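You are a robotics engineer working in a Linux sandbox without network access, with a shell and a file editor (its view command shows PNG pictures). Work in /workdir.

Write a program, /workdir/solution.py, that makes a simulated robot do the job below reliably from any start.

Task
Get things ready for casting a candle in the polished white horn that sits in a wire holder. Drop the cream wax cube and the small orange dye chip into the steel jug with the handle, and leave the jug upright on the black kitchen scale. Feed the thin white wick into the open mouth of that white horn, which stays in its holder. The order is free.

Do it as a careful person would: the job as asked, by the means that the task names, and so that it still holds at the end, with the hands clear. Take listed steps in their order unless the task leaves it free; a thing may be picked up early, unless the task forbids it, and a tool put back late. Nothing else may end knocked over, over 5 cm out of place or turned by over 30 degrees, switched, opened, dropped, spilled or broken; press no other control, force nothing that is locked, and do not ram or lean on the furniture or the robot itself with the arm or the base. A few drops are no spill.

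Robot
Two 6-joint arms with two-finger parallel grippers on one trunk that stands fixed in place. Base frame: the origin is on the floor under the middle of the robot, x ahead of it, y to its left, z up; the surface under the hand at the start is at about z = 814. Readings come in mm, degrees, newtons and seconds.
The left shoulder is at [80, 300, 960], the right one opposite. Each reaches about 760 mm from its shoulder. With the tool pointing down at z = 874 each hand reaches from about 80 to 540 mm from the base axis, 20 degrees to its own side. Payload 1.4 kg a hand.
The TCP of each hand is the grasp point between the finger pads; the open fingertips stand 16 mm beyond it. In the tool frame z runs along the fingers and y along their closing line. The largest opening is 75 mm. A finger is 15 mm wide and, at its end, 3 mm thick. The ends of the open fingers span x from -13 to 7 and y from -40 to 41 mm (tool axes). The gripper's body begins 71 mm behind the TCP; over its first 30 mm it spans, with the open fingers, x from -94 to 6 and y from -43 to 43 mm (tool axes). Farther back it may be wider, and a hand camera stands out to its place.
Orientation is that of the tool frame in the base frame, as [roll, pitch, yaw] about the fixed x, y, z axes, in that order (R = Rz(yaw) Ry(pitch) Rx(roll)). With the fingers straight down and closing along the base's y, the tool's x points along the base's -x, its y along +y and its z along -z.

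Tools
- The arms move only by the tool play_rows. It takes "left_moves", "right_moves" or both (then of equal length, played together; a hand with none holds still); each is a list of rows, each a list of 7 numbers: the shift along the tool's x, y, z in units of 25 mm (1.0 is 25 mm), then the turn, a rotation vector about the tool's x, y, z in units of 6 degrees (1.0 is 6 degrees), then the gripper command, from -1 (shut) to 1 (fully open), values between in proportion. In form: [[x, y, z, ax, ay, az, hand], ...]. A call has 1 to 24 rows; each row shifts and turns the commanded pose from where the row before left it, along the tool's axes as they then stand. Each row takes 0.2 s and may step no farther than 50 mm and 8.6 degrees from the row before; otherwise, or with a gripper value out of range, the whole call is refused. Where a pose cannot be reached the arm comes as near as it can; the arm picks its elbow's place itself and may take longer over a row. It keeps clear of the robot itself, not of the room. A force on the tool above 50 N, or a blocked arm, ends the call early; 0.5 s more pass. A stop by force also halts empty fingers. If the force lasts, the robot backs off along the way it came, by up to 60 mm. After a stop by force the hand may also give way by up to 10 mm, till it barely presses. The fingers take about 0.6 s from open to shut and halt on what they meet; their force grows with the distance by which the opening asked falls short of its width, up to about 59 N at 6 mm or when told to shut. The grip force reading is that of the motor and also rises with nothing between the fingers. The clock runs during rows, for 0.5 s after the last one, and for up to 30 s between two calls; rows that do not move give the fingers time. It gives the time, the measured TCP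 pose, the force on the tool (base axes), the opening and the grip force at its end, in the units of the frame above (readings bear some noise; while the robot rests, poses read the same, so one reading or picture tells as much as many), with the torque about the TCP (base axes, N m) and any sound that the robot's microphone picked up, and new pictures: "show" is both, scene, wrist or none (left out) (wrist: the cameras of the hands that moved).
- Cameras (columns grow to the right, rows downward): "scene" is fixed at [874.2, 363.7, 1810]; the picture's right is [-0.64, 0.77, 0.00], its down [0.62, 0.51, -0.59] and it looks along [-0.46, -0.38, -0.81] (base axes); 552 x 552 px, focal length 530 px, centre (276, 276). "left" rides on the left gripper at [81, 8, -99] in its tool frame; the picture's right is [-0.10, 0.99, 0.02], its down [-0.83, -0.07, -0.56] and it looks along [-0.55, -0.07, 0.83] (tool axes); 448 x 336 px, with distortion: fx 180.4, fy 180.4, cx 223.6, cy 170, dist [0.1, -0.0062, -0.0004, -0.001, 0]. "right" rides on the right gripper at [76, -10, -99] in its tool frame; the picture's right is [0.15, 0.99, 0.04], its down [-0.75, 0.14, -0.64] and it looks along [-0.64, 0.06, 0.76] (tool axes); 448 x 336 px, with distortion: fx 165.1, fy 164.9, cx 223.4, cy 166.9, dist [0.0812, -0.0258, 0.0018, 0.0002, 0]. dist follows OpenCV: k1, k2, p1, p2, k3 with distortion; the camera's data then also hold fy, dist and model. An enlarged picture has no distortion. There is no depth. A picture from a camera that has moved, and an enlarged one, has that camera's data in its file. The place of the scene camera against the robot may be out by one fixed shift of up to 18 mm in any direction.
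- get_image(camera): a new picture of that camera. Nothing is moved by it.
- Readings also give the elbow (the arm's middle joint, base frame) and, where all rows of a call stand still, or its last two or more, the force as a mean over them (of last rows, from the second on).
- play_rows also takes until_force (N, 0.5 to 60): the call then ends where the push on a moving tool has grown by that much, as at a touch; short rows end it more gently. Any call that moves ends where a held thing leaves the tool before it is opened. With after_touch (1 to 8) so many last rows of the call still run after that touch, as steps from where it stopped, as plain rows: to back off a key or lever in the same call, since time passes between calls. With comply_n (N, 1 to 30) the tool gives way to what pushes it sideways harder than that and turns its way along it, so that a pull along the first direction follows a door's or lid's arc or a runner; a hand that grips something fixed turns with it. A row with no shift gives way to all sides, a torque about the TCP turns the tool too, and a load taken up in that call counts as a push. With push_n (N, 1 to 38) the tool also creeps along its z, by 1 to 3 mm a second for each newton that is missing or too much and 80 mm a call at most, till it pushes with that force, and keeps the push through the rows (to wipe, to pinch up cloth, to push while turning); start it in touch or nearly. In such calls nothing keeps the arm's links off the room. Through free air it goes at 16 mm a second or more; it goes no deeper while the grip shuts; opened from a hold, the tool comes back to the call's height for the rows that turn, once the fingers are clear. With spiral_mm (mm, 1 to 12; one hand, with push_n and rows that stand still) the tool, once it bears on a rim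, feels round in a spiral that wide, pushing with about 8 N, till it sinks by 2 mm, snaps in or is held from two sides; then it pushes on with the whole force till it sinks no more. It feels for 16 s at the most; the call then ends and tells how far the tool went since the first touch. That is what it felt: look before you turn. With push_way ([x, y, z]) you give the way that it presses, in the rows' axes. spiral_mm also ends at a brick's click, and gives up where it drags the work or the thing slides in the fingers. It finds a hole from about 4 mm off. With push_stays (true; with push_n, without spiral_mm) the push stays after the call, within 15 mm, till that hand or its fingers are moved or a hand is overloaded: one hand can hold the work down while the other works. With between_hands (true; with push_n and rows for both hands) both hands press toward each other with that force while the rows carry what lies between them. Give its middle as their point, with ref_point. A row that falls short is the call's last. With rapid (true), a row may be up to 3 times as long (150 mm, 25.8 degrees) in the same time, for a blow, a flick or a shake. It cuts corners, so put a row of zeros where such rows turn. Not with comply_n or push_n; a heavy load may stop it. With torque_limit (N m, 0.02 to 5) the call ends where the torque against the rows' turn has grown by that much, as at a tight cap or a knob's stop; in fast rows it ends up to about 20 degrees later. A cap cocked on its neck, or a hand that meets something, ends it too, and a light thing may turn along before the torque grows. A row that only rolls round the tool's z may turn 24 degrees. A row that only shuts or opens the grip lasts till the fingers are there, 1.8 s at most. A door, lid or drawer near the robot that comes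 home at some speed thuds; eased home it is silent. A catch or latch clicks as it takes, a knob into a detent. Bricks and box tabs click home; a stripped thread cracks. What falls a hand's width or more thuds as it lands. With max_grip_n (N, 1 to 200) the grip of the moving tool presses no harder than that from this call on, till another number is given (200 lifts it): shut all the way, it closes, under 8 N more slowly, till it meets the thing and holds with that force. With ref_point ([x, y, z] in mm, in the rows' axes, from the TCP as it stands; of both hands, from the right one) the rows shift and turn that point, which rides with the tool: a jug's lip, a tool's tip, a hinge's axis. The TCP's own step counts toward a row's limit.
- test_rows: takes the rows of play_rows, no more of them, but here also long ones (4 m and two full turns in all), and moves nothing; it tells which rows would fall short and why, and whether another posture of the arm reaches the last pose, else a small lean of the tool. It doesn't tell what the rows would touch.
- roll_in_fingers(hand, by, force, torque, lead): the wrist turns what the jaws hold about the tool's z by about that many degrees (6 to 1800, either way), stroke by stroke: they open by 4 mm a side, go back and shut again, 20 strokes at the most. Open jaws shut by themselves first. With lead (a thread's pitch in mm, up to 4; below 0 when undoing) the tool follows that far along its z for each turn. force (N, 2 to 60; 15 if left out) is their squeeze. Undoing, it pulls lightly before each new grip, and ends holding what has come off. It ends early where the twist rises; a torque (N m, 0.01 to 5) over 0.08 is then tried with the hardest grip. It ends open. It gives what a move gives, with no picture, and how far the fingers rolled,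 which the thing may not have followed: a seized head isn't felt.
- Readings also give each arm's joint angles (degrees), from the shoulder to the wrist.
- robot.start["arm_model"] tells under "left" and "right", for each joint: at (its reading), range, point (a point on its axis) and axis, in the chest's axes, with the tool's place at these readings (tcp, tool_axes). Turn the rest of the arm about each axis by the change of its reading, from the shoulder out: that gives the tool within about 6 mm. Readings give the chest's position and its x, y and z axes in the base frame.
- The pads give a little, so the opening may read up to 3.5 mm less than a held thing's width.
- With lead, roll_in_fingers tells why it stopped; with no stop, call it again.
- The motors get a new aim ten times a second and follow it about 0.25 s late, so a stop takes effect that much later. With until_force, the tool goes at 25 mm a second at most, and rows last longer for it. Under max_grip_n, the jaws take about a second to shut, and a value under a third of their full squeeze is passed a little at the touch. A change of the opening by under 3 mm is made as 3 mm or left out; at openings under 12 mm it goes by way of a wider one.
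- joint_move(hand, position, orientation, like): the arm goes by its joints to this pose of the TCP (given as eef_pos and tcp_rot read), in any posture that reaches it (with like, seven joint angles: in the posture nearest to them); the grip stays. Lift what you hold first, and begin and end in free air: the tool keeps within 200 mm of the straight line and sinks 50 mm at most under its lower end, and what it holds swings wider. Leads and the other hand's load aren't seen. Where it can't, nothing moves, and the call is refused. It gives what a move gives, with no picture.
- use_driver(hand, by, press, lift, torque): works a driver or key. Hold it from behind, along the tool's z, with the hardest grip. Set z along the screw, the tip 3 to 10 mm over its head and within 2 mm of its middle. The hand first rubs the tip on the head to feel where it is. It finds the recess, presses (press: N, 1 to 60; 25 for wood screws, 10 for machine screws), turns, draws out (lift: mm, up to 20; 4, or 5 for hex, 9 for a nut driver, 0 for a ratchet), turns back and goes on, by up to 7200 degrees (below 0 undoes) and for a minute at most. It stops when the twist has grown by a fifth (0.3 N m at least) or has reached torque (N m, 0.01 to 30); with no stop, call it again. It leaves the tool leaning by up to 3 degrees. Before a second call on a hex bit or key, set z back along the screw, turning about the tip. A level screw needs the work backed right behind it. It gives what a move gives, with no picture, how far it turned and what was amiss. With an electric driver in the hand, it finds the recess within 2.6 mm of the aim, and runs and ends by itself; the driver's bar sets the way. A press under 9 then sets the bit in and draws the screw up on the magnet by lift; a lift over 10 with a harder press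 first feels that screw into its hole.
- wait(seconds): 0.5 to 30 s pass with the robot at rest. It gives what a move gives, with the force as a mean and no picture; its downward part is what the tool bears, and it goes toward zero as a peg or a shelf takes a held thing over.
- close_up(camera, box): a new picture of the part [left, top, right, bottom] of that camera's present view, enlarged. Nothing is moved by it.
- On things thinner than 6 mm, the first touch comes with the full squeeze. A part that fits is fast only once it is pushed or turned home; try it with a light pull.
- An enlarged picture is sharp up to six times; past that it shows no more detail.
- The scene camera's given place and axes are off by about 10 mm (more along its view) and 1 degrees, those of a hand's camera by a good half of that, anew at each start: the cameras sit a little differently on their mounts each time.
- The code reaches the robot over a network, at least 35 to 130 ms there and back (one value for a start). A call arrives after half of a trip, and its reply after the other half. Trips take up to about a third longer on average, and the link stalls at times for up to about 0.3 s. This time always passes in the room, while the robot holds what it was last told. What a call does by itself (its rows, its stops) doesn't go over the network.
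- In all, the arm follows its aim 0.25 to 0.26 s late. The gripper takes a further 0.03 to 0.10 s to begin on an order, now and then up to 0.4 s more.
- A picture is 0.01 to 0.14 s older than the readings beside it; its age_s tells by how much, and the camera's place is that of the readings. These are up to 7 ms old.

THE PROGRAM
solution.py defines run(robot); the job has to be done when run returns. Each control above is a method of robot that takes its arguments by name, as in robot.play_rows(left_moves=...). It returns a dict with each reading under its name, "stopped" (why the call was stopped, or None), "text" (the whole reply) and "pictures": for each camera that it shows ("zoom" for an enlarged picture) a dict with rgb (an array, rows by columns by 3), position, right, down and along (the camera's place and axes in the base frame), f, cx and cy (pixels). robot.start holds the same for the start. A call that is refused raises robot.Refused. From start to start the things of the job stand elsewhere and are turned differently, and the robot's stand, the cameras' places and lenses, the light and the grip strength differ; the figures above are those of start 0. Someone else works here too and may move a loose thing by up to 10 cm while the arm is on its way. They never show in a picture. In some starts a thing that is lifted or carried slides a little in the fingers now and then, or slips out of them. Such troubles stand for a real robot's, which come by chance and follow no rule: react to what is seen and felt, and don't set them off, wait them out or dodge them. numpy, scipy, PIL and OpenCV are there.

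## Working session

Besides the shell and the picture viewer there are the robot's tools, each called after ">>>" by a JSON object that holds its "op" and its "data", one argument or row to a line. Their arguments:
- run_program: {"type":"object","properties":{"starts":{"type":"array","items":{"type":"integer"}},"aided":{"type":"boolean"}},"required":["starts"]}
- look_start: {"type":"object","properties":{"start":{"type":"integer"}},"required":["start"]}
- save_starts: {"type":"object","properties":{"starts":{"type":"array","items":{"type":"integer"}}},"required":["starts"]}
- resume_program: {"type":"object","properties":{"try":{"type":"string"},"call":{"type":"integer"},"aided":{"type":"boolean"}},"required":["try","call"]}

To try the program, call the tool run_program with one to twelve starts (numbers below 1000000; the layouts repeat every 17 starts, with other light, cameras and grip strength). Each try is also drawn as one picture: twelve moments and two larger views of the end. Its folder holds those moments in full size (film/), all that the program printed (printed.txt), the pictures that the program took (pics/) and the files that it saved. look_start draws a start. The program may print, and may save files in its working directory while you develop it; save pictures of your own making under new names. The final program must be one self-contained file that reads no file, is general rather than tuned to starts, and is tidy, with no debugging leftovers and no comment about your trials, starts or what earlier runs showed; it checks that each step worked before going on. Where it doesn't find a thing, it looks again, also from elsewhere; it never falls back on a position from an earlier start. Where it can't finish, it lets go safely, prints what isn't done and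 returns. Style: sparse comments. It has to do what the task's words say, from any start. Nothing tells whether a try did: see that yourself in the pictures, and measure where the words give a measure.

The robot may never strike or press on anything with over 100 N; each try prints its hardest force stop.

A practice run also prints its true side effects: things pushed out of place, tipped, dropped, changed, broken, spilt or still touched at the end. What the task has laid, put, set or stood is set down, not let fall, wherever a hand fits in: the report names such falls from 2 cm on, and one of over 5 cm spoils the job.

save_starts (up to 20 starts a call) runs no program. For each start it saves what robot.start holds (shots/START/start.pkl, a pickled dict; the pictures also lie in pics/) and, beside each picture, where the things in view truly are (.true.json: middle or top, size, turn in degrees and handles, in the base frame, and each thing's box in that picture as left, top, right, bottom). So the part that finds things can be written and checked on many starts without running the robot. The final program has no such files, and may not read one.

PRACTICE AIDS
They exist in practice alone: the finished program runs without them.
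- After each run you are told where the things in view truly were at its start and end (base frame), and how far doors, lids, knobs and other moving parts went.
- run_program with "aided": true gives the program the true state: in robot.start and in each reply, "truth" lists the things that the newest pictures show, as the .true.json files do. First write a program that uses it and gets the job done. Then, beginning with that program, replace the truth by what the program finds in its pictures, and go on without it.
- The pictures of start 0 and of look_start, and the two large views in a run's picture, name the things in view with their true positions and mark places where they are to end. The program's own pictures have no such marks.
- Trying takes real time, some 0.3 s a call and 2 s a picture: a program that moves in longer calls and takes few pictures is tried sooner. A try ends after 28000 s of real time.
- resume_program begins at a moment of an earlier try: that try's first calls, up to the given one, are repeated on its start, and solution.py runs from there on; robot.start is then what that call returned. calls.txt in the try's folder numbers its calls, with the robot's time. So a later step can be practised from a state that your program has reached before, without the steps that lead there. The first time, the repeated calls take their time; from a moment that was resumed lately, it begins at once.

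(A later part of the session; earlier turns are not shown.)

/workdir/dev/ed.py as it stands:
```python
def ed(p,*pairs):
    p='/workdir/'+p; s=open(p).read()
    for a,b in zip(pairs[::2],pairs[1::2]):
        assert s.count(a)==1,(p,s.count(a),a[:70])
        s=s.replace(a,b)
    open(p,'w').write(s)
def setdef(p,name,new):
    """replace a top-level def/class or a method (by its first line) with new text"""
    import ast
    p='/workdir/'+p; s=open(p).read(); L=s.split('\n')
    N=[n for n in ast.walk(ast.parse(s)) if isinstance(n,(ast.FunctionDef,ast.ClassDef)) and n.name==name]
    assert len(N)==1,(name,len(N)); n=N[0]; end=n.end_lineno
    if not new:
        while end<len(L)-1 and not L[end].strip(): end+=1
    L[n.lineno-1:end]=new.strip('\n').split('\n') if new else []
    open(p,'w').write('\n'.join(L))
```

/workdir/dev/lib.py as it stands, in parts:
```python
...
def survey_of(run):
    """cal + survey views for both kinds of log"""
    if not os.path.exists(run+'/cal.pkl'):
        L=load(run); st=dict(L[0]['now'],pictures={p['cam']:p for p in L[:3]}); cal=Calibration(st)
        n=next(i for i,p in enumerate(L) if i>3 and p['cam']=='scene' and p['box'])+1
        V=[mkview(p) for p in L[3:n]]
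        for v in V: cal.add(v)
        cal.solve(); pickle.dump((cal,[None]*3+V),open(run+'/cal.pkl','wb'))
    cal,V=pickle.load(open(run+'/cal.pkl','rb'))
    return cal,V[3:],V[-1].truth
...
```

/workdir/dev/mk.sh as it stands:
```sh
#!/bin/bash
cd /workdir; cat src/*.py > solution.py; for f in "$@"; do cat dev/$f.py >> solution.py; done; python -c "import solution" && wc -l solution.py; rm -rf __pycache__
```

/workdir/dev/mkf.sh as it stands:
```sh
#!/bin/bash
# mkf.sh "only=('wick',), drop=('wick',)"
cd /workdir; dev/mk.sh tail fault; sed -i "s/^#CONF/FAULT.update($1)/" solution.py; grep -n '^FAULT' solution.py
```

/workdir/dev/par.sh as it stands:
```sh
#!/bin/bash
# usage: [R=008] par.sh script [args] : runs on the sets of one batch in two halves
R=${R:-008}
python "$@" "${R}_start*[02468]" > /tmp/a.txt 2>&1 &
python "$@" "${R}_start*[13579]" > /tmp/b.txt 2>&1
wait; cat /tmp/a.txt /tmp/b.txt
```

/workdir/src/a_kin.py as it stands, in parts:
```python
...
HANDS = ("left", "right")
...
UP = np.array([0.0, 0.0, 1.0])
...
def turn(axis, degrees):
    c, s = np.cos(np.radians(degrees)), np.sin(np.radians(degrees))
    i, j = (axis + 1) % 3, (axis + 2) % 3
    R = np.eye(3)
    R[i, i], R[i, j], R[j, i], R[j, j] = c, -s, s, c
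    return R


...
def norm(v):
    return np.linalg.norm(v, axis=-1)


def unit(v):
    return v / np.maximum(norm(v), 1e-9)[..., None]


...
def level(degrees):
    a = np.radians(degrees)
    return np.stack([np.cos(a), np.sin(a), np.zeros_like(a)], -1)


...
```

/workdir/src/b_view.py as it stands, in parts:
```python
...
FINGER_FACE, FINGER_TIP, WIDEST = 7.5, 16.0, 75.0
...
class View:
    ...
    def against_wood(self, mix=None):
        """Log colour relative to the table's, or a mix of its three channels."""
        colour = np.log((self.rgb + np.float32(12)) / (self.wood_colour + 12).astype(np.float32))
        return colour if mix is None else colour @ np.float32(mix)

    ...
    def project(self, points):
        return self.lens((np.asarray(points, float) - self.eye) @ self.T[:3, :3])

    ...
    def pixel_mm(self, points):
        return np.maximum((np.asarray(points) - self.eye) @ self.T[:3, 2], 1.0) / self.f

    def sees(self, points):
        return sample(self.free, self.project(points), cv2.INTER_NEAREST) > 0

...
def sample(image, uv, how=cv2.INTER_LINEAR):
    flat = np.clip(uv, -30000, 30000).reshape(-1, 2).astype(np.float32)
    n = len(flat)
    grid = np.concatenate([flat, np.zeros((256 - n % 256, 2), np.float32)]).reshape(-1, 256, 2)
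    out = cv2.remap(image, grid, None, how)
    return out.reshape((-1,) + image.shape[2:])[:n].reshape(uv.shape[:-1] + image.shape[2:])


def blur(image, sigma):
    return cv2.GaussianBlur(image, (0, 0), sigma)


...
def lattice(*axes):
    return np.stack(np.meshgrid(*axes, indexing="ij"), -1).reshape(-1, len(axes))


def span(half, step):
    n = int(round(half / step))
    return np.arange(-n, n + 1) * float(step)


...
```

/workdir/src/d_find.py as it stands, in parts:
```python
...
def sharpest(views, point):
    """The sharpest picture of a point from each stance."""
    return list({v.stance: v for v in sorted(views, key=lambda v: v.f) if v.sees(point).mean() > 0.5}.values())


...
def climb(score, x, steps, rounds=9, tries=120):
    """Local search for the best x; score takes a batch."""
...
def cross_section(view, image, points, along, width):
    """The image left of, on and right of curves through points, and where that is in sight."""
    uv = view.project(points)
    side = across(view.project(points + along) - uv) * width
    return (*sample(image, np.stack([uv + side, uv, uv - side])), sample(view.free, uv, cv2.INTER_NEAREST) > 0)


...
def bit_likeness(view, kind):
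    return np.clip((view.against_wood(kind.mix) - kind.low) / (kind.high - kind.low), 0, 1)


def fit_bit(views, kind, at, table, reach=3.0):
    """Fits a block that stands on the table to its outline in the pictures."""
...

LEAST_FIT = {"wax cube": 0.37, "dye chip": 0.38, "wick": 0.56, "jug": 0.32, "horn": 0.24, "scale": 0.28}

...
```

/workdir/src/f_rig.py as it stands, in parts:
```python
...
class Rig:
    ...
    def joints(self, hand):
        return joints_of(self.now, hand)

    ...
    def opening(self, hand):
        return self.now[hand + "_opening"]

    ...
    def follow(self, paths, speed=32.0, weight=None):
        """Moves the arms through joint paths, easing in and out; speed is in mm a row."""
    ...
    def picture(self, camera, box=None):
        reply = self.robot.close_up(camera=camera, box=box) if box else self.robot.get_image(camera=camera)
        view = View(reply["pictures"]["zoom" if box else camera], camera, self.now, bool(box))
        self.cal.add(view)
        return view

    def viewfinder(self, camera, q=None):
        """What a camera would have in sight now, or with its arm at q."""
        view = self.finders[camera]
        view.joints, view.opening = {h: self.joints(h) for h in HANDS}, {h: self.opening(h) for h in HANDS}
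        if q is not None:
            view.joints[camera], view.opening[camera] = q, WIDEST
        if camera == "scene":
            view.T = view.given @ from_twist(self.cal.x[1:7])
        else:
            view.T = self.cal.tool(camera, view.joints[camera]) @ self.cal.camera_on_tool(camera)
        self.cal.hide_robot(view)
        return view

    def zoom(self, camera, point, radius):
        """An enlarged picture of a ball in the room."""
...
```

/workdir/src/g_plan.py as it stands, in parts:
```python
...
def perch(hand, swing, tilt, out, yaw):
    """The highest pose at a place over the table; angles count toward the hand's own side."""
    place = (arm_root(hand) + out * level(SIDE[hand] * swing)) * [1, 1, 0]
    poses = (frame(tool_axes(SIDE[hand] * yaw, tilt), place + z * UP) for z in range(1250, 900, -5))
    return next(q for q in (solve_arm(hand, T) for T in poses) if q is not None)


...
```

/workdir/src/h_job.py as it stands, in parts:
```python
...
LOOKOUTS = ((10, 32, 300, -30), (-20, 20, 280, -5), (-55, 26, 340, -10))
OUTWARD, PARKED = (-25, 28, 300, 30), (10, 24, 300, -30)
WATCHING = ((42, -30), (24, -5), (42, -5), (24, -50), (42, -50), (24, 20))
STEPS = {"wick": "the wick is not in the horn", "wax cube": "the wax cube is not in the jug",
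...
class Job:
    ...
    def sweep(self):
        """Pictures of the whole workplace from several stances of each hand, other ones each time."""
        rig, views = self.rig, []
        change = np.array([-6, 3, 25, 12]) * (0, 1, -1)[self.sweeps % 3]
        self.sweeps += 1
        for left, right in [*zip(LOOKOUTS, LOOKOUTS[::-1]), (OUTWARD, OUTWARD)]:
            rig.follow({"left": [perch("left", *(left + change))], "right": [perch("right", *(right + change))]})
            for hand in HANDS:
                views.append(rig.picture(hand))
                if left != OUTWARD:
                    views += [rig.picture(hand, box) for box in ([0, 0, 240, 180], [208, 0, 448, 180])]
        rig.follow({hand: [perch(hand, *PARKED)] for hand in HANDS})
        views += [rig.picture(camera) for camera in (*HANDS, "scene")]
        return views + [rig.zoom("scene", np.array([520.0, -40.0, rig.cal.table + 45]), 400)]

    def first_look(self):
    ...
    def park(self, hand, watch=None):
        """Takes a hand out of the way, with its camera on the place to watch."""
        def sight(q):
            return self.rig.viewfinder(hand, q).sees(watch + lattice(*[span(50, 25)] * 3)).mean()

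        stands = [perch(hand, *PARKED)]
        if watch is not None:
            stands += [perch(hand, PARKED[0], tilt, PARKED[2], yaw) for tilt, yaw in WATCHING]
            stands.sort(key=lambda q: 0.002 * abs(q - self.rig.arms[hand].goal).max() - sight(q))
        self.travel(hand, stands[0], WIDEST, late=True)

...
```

View /workdir/dev/v.png

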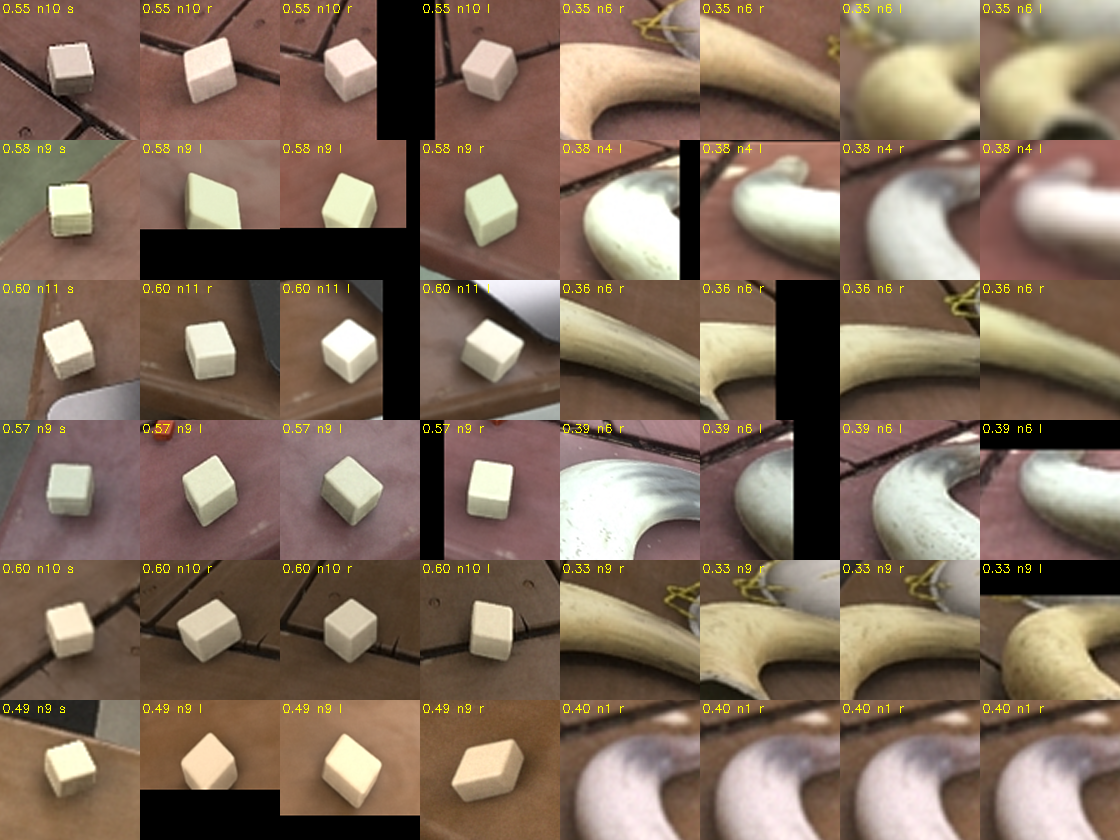

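```bash
cd /workdir && python - <<'E'
import sys; sys.path.insert(0,'/workdir/dev')
from ed import *
setdef('src/d_find.py','fit_bit','''def fit_bit(views, kind, at, table):
    """Fits a block that stands on the table to its outline in the pictures."""
    layers = []
    for view in sharpest(views, at):
        width = max(2.2 / view.pixel_mm(at), 1.4)
        layers.append((view, blur(view.against_wood(kind.outline), width / 2), width))

    def outlines(batch):
        axes = np.stack([level(batch[:, 2]), level(batch[:, 2] + 90), np.tile(UP, (len(batch), 1))], 1)
        half, along = axes * batch[:, 3:, None] / 2, np.hstack([axes, -axes])[:, :, None]
        centre = np.c_[batch[:, :2], table + batch[:, 5] / 2]
        for view, image, width in layers:
            outward = np.cross(unit(centre - view.eye)[:, None], axes)
            middles = np.sign(outward @ axes.swapaxes(1, 2)) @ half
            edges = middles[:, :, None] + half[:, :, None] * span(0.7, 0.35)[:, None]
            points = centre[:, None, None] + np.hstack([edges, -edges])
            out, _, within, seen = cross_section(view, image, points, along, width)
            length = np.tile(norm(outward), 2)[..., None] / max(view.pixel_mm(at), 0.5)
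            yield np.tanh((within - out) / kind.high), seen, length

    def score(batch):
        total, weight = 0.0, 1e-6
        for contrast, seen, length in outlines(batch):
            total += (contrast * seen * length).sum((1, 2))
            weight += ((0.75 * seen + 0.25) * length).sum((1, 2))
        sizes = np.sort(batch[:, 3:]) / np.sort(kind.size)
        return total / weight - 0.5 * (sizes.mean(1) - 1) ** 2 - 2 * sizes.var(1)

    starts = np.array([np.r_[at[:2], yaw, kind.size] for yaw in range(0, 90, 10)])
    x, fit = climb(score, starts[score(starts).argmax()], [3, 3, 20, 1.0, 1.0, 1.2], 11)
    face = np.r_[x[:2], table + x[5]] + lattice([-0.3, 0, 0.3], [-0.3, 0, 0.3], [0]) * x[3:] @ turn(2, x[2]).T
    likeness = np.median([sample(bit_likeness(view, kind), view.project(face)).mean() for view, _, _ in layers] or [0])
    gaps = np.median([((contrast < 0.15) * seen).mean() for contrast, seen, _ in outlines(x[None])] or [1])
    fit *= min(likeness / 0.6, 1.0) * np.clip(1.25 - 2.5 * gaps, 0.4, 1)
    return Thing(at=np.r_[x[:2], table + x[5] / 2], yaw=x[2], size=x[3:], fit=fit)
''')
E
R='01[13]' dev/par.sh dev/t28.py cube,chip;  R='008' dev/par.sh dev/t28.py cube,chip; cat dev/t23.py
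```

```text
011_start20 cube 0.43 e1 / 0.20 | chip 0.59 e1
011_start22 cube 0.61 e4 / 0.14 | chip 0.69 e1
011_start24 cube 0.51 e1 / 0.11 | chip 0.62 e1
011_start26 cube 0.61 e3 / 0.11 | chip 0.49 e4
013_start34 cube 0.63 e3 / 0.12 | chip 0.65 e1
013_start36 cube 0.56 e3 / 0.12 | chip 0.63 e2 / 0.06
013_start44 cube 0.47 e1 / 0.13 | chip 0.72 e1
013_start46 cube 0.55 e0 / 0.15 | chip 0.63 e2
013_start48 cube 0.47 e2 / 0.14 | chip 0.67 e2 / 0.17
013_start50 cube 0.40 e1 / 0.09 | chip 0.55 e1
011_start21 cube 0.41 e0 / 0.14 | chip 0.77 e1
011_start23 cube 0.48 e1 / 0.18 | chip 0.51 e1 / 0.07
011_start25 cube 0.46 e1 / 0.12 | chip 0.50 e1
011_start27 cube 0.50 e1 / 0.10 | chip 0.58 e1 / 0.10
013_start35 cube 0.52 e1 / 0.10 | chip 0.66 e1
013_start41 cube 0.50 e0 / 0.15 | chip 0.54 e2
013_start43 cube 0.56 e2 / 0.08 | chip 0.65 e2
013_start45 cube 0.57 e2 / 0.16 | chip 0.58 e0
013_start47 cube 0.47 e1 / 0.19 | chip 0.54 e2
013_start49 cube 0.28 e1 / 0.37 [ 314. -603.] | chip 0.60 e1
/008_start2 cube 0.65 e2 / 0.15 | chip 0.61 e2 / 0.14
/008_start4 cube 0.54 e1 / 0.14 | chip 0.67 e1
/008_start6 cube 0.44 e1 / 0.29 [ 417. -554.] | chip 0.59 e2
/008_start8 cube 0.53 e1 / 0.16 | chip 0.57 e1
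008_start10 cube 0.53 e3 / 0.14 | chip 0.77 e1 / 0.13
008_start12 cube 0.40 e2 / 0.18 | chip 0.67 e1
008_start14 cube 0.45 e1 / 0.13 | chip 0.57 e1
008_start16 cube 0.35 e1 / 0.20 [ 928. -584.] | chip 0.64 e1 / 0.14
/008_start5 cube 0.45 e2 / 0.13 | chip 0.72 e1
/008_start7 cube 0.57 e3 / 0.13 | chip 0.58 e1
008_start11 cube 0.50 e2 / 0.18 | chip 0.61 e2
008_start13 cube 0.43 e0 / 0.15 | chip 0.61 e1
# replay of all glances: true fit / fit when displaced / best false candidate
exec(open('/workdir/dev/lib.py').read())
import re
TN = {"wax cube": "wax cube", "dye chip": "dye chip", "wick": "tabbed wick", "jug": "big wax jug", "horn": "polished horn", "scale": "kitchen scale"}
def looks(run,name):
    for l in open(run+'/log.txt'):
        m=re.search(r'refit '+name+r' ([slr]{2,3}) pic (\d+) \[([^\]]*)\] fit (\S+)',l)
        if m and float(m[4])>.2: yield range(int(m[2])-len(m[1]),int(m[2])),np.array(m[3].split(),float)
name=sys.argv[1]
for run in runs(sys.argv[2:]):
    cal,V,T=survey_of(run); L=load(run); top=TableTop(V,cal.table); out=[]; room=Room()
    def tall(T): room.things={'jug':Thing(at=true_jug(T)[0]),'horn':Thing(at=true_mouth(V[-1].truth)[0])}
    tall(T); F=sorted(candidates(name,[room.hide_tall_things(v,name,None) for v in V],top),key=lambda t:-t.fit)
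    out.append(f"S {F[0].fit:.2f}/{max([t.fit for t in F if norm(t.at-F[0].at)>10],default=0):.2f} e{norm((F[0].at-T[TN[name]]['centre'])[:2]):.1f}")
    for idx,at in list(looks(run,name))[:4]:
        W=pics(cal,L,idx); tt=W[-1].truth; tall(tt); W=[room.hide_tall_things(v,name,at) for v in W]; P=np.array(tt[TN[name]]['centre'])
        th=lambda d:Thing(**{**vars(F[0]),'at':at+d})
        r=refit(name,W,th(np.array([1.5,-1.5,0]))); off=max(refit(name,W,th(d*level(a))).fit for a in range(0,360,60) for d in (30,))
        C=candidates(name,W,top,None,at+[40,-40,0])
        y=f" y{wrap(r.yaw-tt[TN[name]]['yaw'],90 if name in BITS else 360):.0f},{wrap(max(C,key=lambda t:t.fit).yaw-tt[TN[name]]['yaw'],90 if name in BITS else 360):.0f}" if name in (*BITS,'jug') and C else ''
        out.append(f"{r.fit:.2f}/{off:.2f} e{norm((r.at-P)[:2]):.1f}{y} c{max([t.fit for t in C if norm((t.at-at)[:2])<10],default=0):.2f}/{max([t.fit for t in C if norm((t.at-at)[:2])>10],default=0):.2f}")
    print(run[-2:],' | '.join(out).replace('0.','.'))
```

```bash
cd /workdir && python - <<'E'
import sys; sys.path.insert(0,'/workdir/dev')
from ed import *
setdef('src/d_find.py','fit_bit','''def fit_bit(views, kind, at, table):
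    """Fits a block that stands on the table to its outline in the pictures."""
    layers = []
    for view in sharpest(views, at):
        width = max(2.2 / view.pixel_mm(at), 1.4)
        layers.append((view, blur(view.against_wood(kind.outline), width / 2), width))

    def score(batch):
        axes = np.stack([level(batch[:, 2]), level(batch[:, 2] + 90), np.tile(UP, (len(batch), 1))], 1)
        half, along = axes * batch[:, 3:, None] / 2, np.hstack([axes, -axes])[:, :, None]
        centre = np.c_[batch[:, :2], table + batch[:, 5] / 2]
        total, weight = 0.0, 1e-6
        for view, image, width in layers:
            outward = np.cross(unit(centre - view.eye)[:, None], axes)
            middles = np.sign(outward @ axes.swapaxes(1, 2)) @ half
            edges = middles[:, :, None] + half[:, :, None] * span(0.7, 0.35)[:, None]
            points = centre[:, None, None] + np.hstack([edges, -edges])
            out, _, within, seen = cross_section(view, image, points, along, width)
            length = np.tile(norm(outward), 2)[..., None] / max(view.pixel_mm(at), 0.5)
            total += (np.tanh((within - out) / kind.high) * seen * length).sum((1, 2))
            weight += ((0.75 * seen + 0.25) * length).sum((1, 2))
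        sizes = np.sort(batch[:, 3:]) / np.sort(kind.size)
        return total / weight - 0.5 * (sizes.mean(1) - 1) ** 2 - 2 * sizes.var(1)

    starts = np.array([np.r_[at[:2], yaw, kind.size] for yaw in range(0, 90, 10)])
    x, fit = climb(score, starts[score(starts).argmax()], [3, 3, 20, 1.0, 1.0, 1.2], 11)
    bit = Thing(at=np.r_[x[:2], table + x[5] / 2], yaw=x[2], size=x[3:])
    bit.fit = fit * np.median([stands_out(view, kind, bit) for view, _, _ in layers] or [0])
    return bit
''')
ed('src/d_find.py','def fit_bit(','''def stands_out(view, kind, bit):
    """Whether a block's top has the right colour, and what lies round it has not."""
    face = bit.at + lattice(span(0.3, 0.3), span(0.3, 0.3), [0.5]) * bit.size @ turn(2, bit.yaw).T
    ring = bit.at + (norm(bit.size) / 2 + 5) * level(np.arange(0.0, 360, 10)) @ view.T[:3, :3].T
    on, around = (sample(bit_likeness(view, kind), view.project(points)) for points in (face, ring))
    alike = ((around > 0.55 * on.mean()) & view.sees(ring)).mean()
    return min(on.mean() / 0.6, 1.0) * np.clip(1.2 - 2.5 * alike, 0.4, 1)


def fit_bit(''')
E
R='01[13]' dev/par.sh dev/t28.py cube,chip;  R='008' dev/par.sh dev/t28.py cube,chip
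```

```text
011_start20 cube 0.55 e1 / 0.19 | chip 0.59 e1
011_start22 cube 0.61 e4 / 0.18 | chip 0.69 e1
011_start24 cube 0.61 e1 / 0.26 | chip 0.62 e1
011_start26 cube 0.67 e3 / 0.22 | chip 0.49 e4
013_start34 cube 0.63 e3 / 0.23 | chip 0.65 e1
013_start36 cube 0.56 e3 / 0.15 | chip 0.63 e2 / 0.09
013_start44 cube 0.52 e1 / 0.15 | chip 0.72 e1
013_start46 cube 0.55 e0 / 0.14 | chip 0.63 e2
013_start48 cube 0.59 e2 / 0.25 | chip 0.67 e2 / 0.18
013_start50 cube 0.51 e1 / 0.23 | chip 0.55 e1
011_start21 cube 0.54 e0 / 0.14 | chip 0.77 e1
011_start23 cube 0.58 e1 / 0.18 | chip 0.51 e1 / 0.06
011_start25 cube 0.56 e1 / 0.23 | chip 0.50 e1
011_start27 cube 0.60 e1 / 0.23 | chip 0.58 e1 / 0.17
013_start35 cube 0.62 e1 / 0.19 | chip 0.66 e1
013_start41 cube 0.60 e0 / 0.28 | chip 0.54 e2
013_start43 cube 0.61 e2 / 0.17 | chip 0.65 e2
013_start45 cube 0.62 e2 / 0.25 | chip 0.58 e0
013_start47 cube 0.57 e1 / 0.26 | chip 0.54 e2
013_start49 cube 0.49 e1 / 0.28 [ 314. -603.] | chip 0.60 e1
/008_start2 cube 0.65 e2 / 0.23 | chip 0.61 e2 / 0.09
/008_start4 cube 0.59 e1 / 0.14 | chip 0.67 e1
/008_start6 cube 0.59 e1 / 0.16 | chip 0.59 e2
/008_start8 cube 0.57 e1 / 0.28 | chip 0.57 e1
008_start10 cube 0.58 e3 / 0.19 | chip 0.77 e1 / 0.20
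008_start12 cube 0.48 e2 / 0.17 | chip 0.67 e1
008_start14 cube 0.56 e1 / 0.23 | chip 0.57 e1
008_start16 cube 0.53 e1 / 0.15 | chip 0.64 e1 / 0.19
/008_start5 cube 0.52 e2 / 0.15 | chip 0.72 e1
/008_start7 cube 0.62 e3 / 0.26 | chip 0.58 e1
008_start11 cube 0.60 e2 / 0.23 | chip 0.61 e2
008_start13 cube 0.58 e0 / 0.22 | chip 0.61 e1
```

```bash
cd /workdir && python - <<'E'
import sys; sys.path.insert(0,'/workdir/dev')
from ed import *
ed('src/d_find.py','"wax cube": 0.37, "dye chip": 0.38','"wax cube": 0.33, "dye chip": 0.33')
ed('src/h_job.py','''        for left, right in [*zip(LOOKOUTS, LOOKOUTS[::-1]), (OUTWARD, OUTWARD)]:
            rig.follow({"left": [perch("left", *(left + change))], "right": [perch("right", *(right + change))]})
            for hand in HANDS:
                views.append(rig.picture(hand))
                if left != OUTWARD:
                    views += [rig.picture(hand, box) for box in ([0, 0, 240, 180], [208, 0, 448, 180])]
        rig.follow({hand: [perch(hand, *PARKED)] for hand in HANDS})
        views += [rig.picture(camera) for camera in (*HANDS, "scene")]
        return views + [rig.zoom("scene", np.array([520.0, -40.0, rig.cal.table + 45]), 400)]
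''','''        for stand in [*zip(LOOKOUTS, LOOKOUTS[::-1]), (OUTWARD, OUTWARD), (PARKED, PARKED)]:
            rig.follow({hand: [perch(hand, *(place + change))] for hand, place in zip(HANDS, stand)})
            views += [rig.picture(hand, box) for hand in HANDS for box in (None, *NEAR_PARTS * (stand[0] in LOOKOUTS))]
            views.append(rig.zoom("scene", np.array([520.0, -40.0, rig.cal.table + 45]), 400))
        return views + [rig.picture("scene")]
''','''WATCHING = ''','''NEAR_PARTS = ([0, 0, 240, 180], [208, 0, 448, 180])
WATCHING = ''',
'''        """Takes a hand out of the way, with its camera on the place to watch."""
        def sight(q):
            return self.rig.viewfinder(hand, q).sees(watch + lattice(*[span(50, 25)] * 3)).mean()
''','''        """Takes a hand out of the way, so that its camera and the fixed one see the place to watch."""
        def sight(q):
            around = watch + lattice(*[span(50, 25)] * 3)
            return sum(self.rig.viewfinder(camera, **{hand: q}).sees(around).mean() for camera in (hand, "scene"))
''')
ed('src/f_rig.py','''    def viewfinder(self, camera, q=None):
        """What a camera would have in sight now, or with its arm at q."""''','''    def viewfinder(self, camera, **moved):
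        """What a camera would have in sight now, or with an arm moved to other joint angles."""''',
'''        if q is not None:
            view.joints[camera], view.opening[camera] = q, WIDEST
''','''        for hand, q in moved.items():
            view.joints[hand], view.opening[hand] = q, WIDEST
''')
E
R='013' dev/par.sh dev/t23.py "wax cube"; R='013' dev/par.sh dev/t23.py "dye chip"
```

```text
34 S .63/.23 e2.8 | .60/.15 e1.6 y-5,3 c.57/.00 | .59/.18 e1.6 y2,1 c.62/.19
36 S .56/.15 e2.7 | .49/.20 e2.1 y-1,-2 c.49/.00 | .58/.21 e3.5 y1,6 c.59/.00
44 S .52/.15 e.7 | .58/.13 e2.8 y9,1 c.60/.21 | .52/.08 e2.1 y-1,-1 c.55/.16
46 S .55/.14 e.0 | .53/.09 e2.6 y3,2 c.51/.00 | .54/.10 e2.3 y4,5 c.54/.00
48 S .59/.25 e2.4 | .64/.16 e2.9 y-4,-4 c.63/.00 | .63/.20 e3.2 y-2,-1 c.64/.00
50 S .51/.23 e.6 | .53/.10 e3.4 y2,2 c.52/.00 | .49/.14 e3.6 y8,5 c.47/.00
35 S .62/.19 e1.3 | .63/.23 e.9 y2,0 c.63/.00 | .65/.16 e1.1 y-2,-2 c.65/.00
41 S .60/.28 e.1 | .54/.08 e1.4 y0,1 c.55/.00 | .58/.13 e2.0 y4,1 c.55/.00
43 S .61/.17 e1.8 | .52/.17 e2.2 y0,0 c.51/.18 | .50/.19 e1.6 y2,1 c.49/.18
45 S .62/.25 e1.7 | .65/.25 e2.0 y2,0 c.65/.33 | .67/.24 e3.3 y-1,-1 c.67/.18
47 S .57/.26 e1.4 | .56/.13 e1.8 y4,4 c.55/.00 | .56/.23 e1.7 y1,3 c.54/.00
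49 S .49/.28 e1.0 | .51/.11 e.4 y0,2 c.51/.00 | .43/.09 e1.4 y3,4 c.44/.07
34 S .65/.00 e1.0 | .63/.00 e1.0 y4,-13 c.62/.00 | .59/.00 e1.8 y-7,-13 c.62/.00
36 S .63/.09 e2.2 | .65/.00 e3.5 y-1,32 c.64/.00 | .66/.67 e3.5 y1,2 c.67/.00
44 S .72/.00 e1.4 | .76/.00 e3.3 y10,10 c.80/.00 | .66/.07 e1.4 y4,14 c.67/.00
46 S .63/.00 e2.2 | .67/.00 e1.6 y2,-30 c.66/.00 | .70/.04 e.5 y2,-30 c.69/.00
48 S .67/.18 e2.2 | .76/.00 e4.0 y17,17 c.78/.00 | .73/.09 e2.7 y7,13 c.75/.00
50 S .55/.00 e.6 | .57/.00 e2.8 y36,14 c.58/.00 | .60/.00 e1.9 y8,19 c.60/.00
35 S .66/.00 e.7 | .62/.00 e1.6 y1,-0 c.61/.00 | .70/.38 e2.1 y0,0 c.70/.00
41 S .54/.00 e2.0 | .64/.00 e1.9 y-1,-6 c.64/.00 | .65/.00 e2.3 y2,4 c.65/.00
43 S .65/.00 e2.4 | .71/.00 e2.0 y-1,-6 c.72/.40 | .72/.00 e1.9 y-9,-7 c.72/.40
45 S .58/.00 e.0 | .63/.00 e1.5 y1,-2 c.63/.00 | .65/.00 e2.5 y-3,-4 c.65/.00
47 S .54/.00 e1.8 | .61/.00 e1.8 y14,3 c.60/.00 | .65/.00 e2.2 y-9,25 c.62/.00
49 S .60/.00 e.9 | .69/.00 e2.7 y7,7 c.75/.00 | .69/.00 e1.8 y-3,7 c.73/.00
```

```bash
cd /workdir && python - <<'E'
import sys; sys.path.insert(0,'/workdir/dev')
from ed import *
ed('dev/lib.py',"p['cam']=='scene' and p['box'])+1","p['cam']=='scene' and bool(p['box'])==(os.path.basename(run)<'014'))+1")
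E
dev/mkf.sh "only=('wax cube','dye chip','jug'), drop=('wax cube','dye chip','jug'), times=1, seed=0, part=(0,1), pow=1"
```

```text
2010 solution.py
1977:FAULT = dict(only=None, drop=('wick',), times=1)
1978:FAULT.update(only=('wax cube','dye chip','jug'), drop=('wax cube','dye chip','jug'), times=1, seed=0, part=(0,1), pow=1)
```

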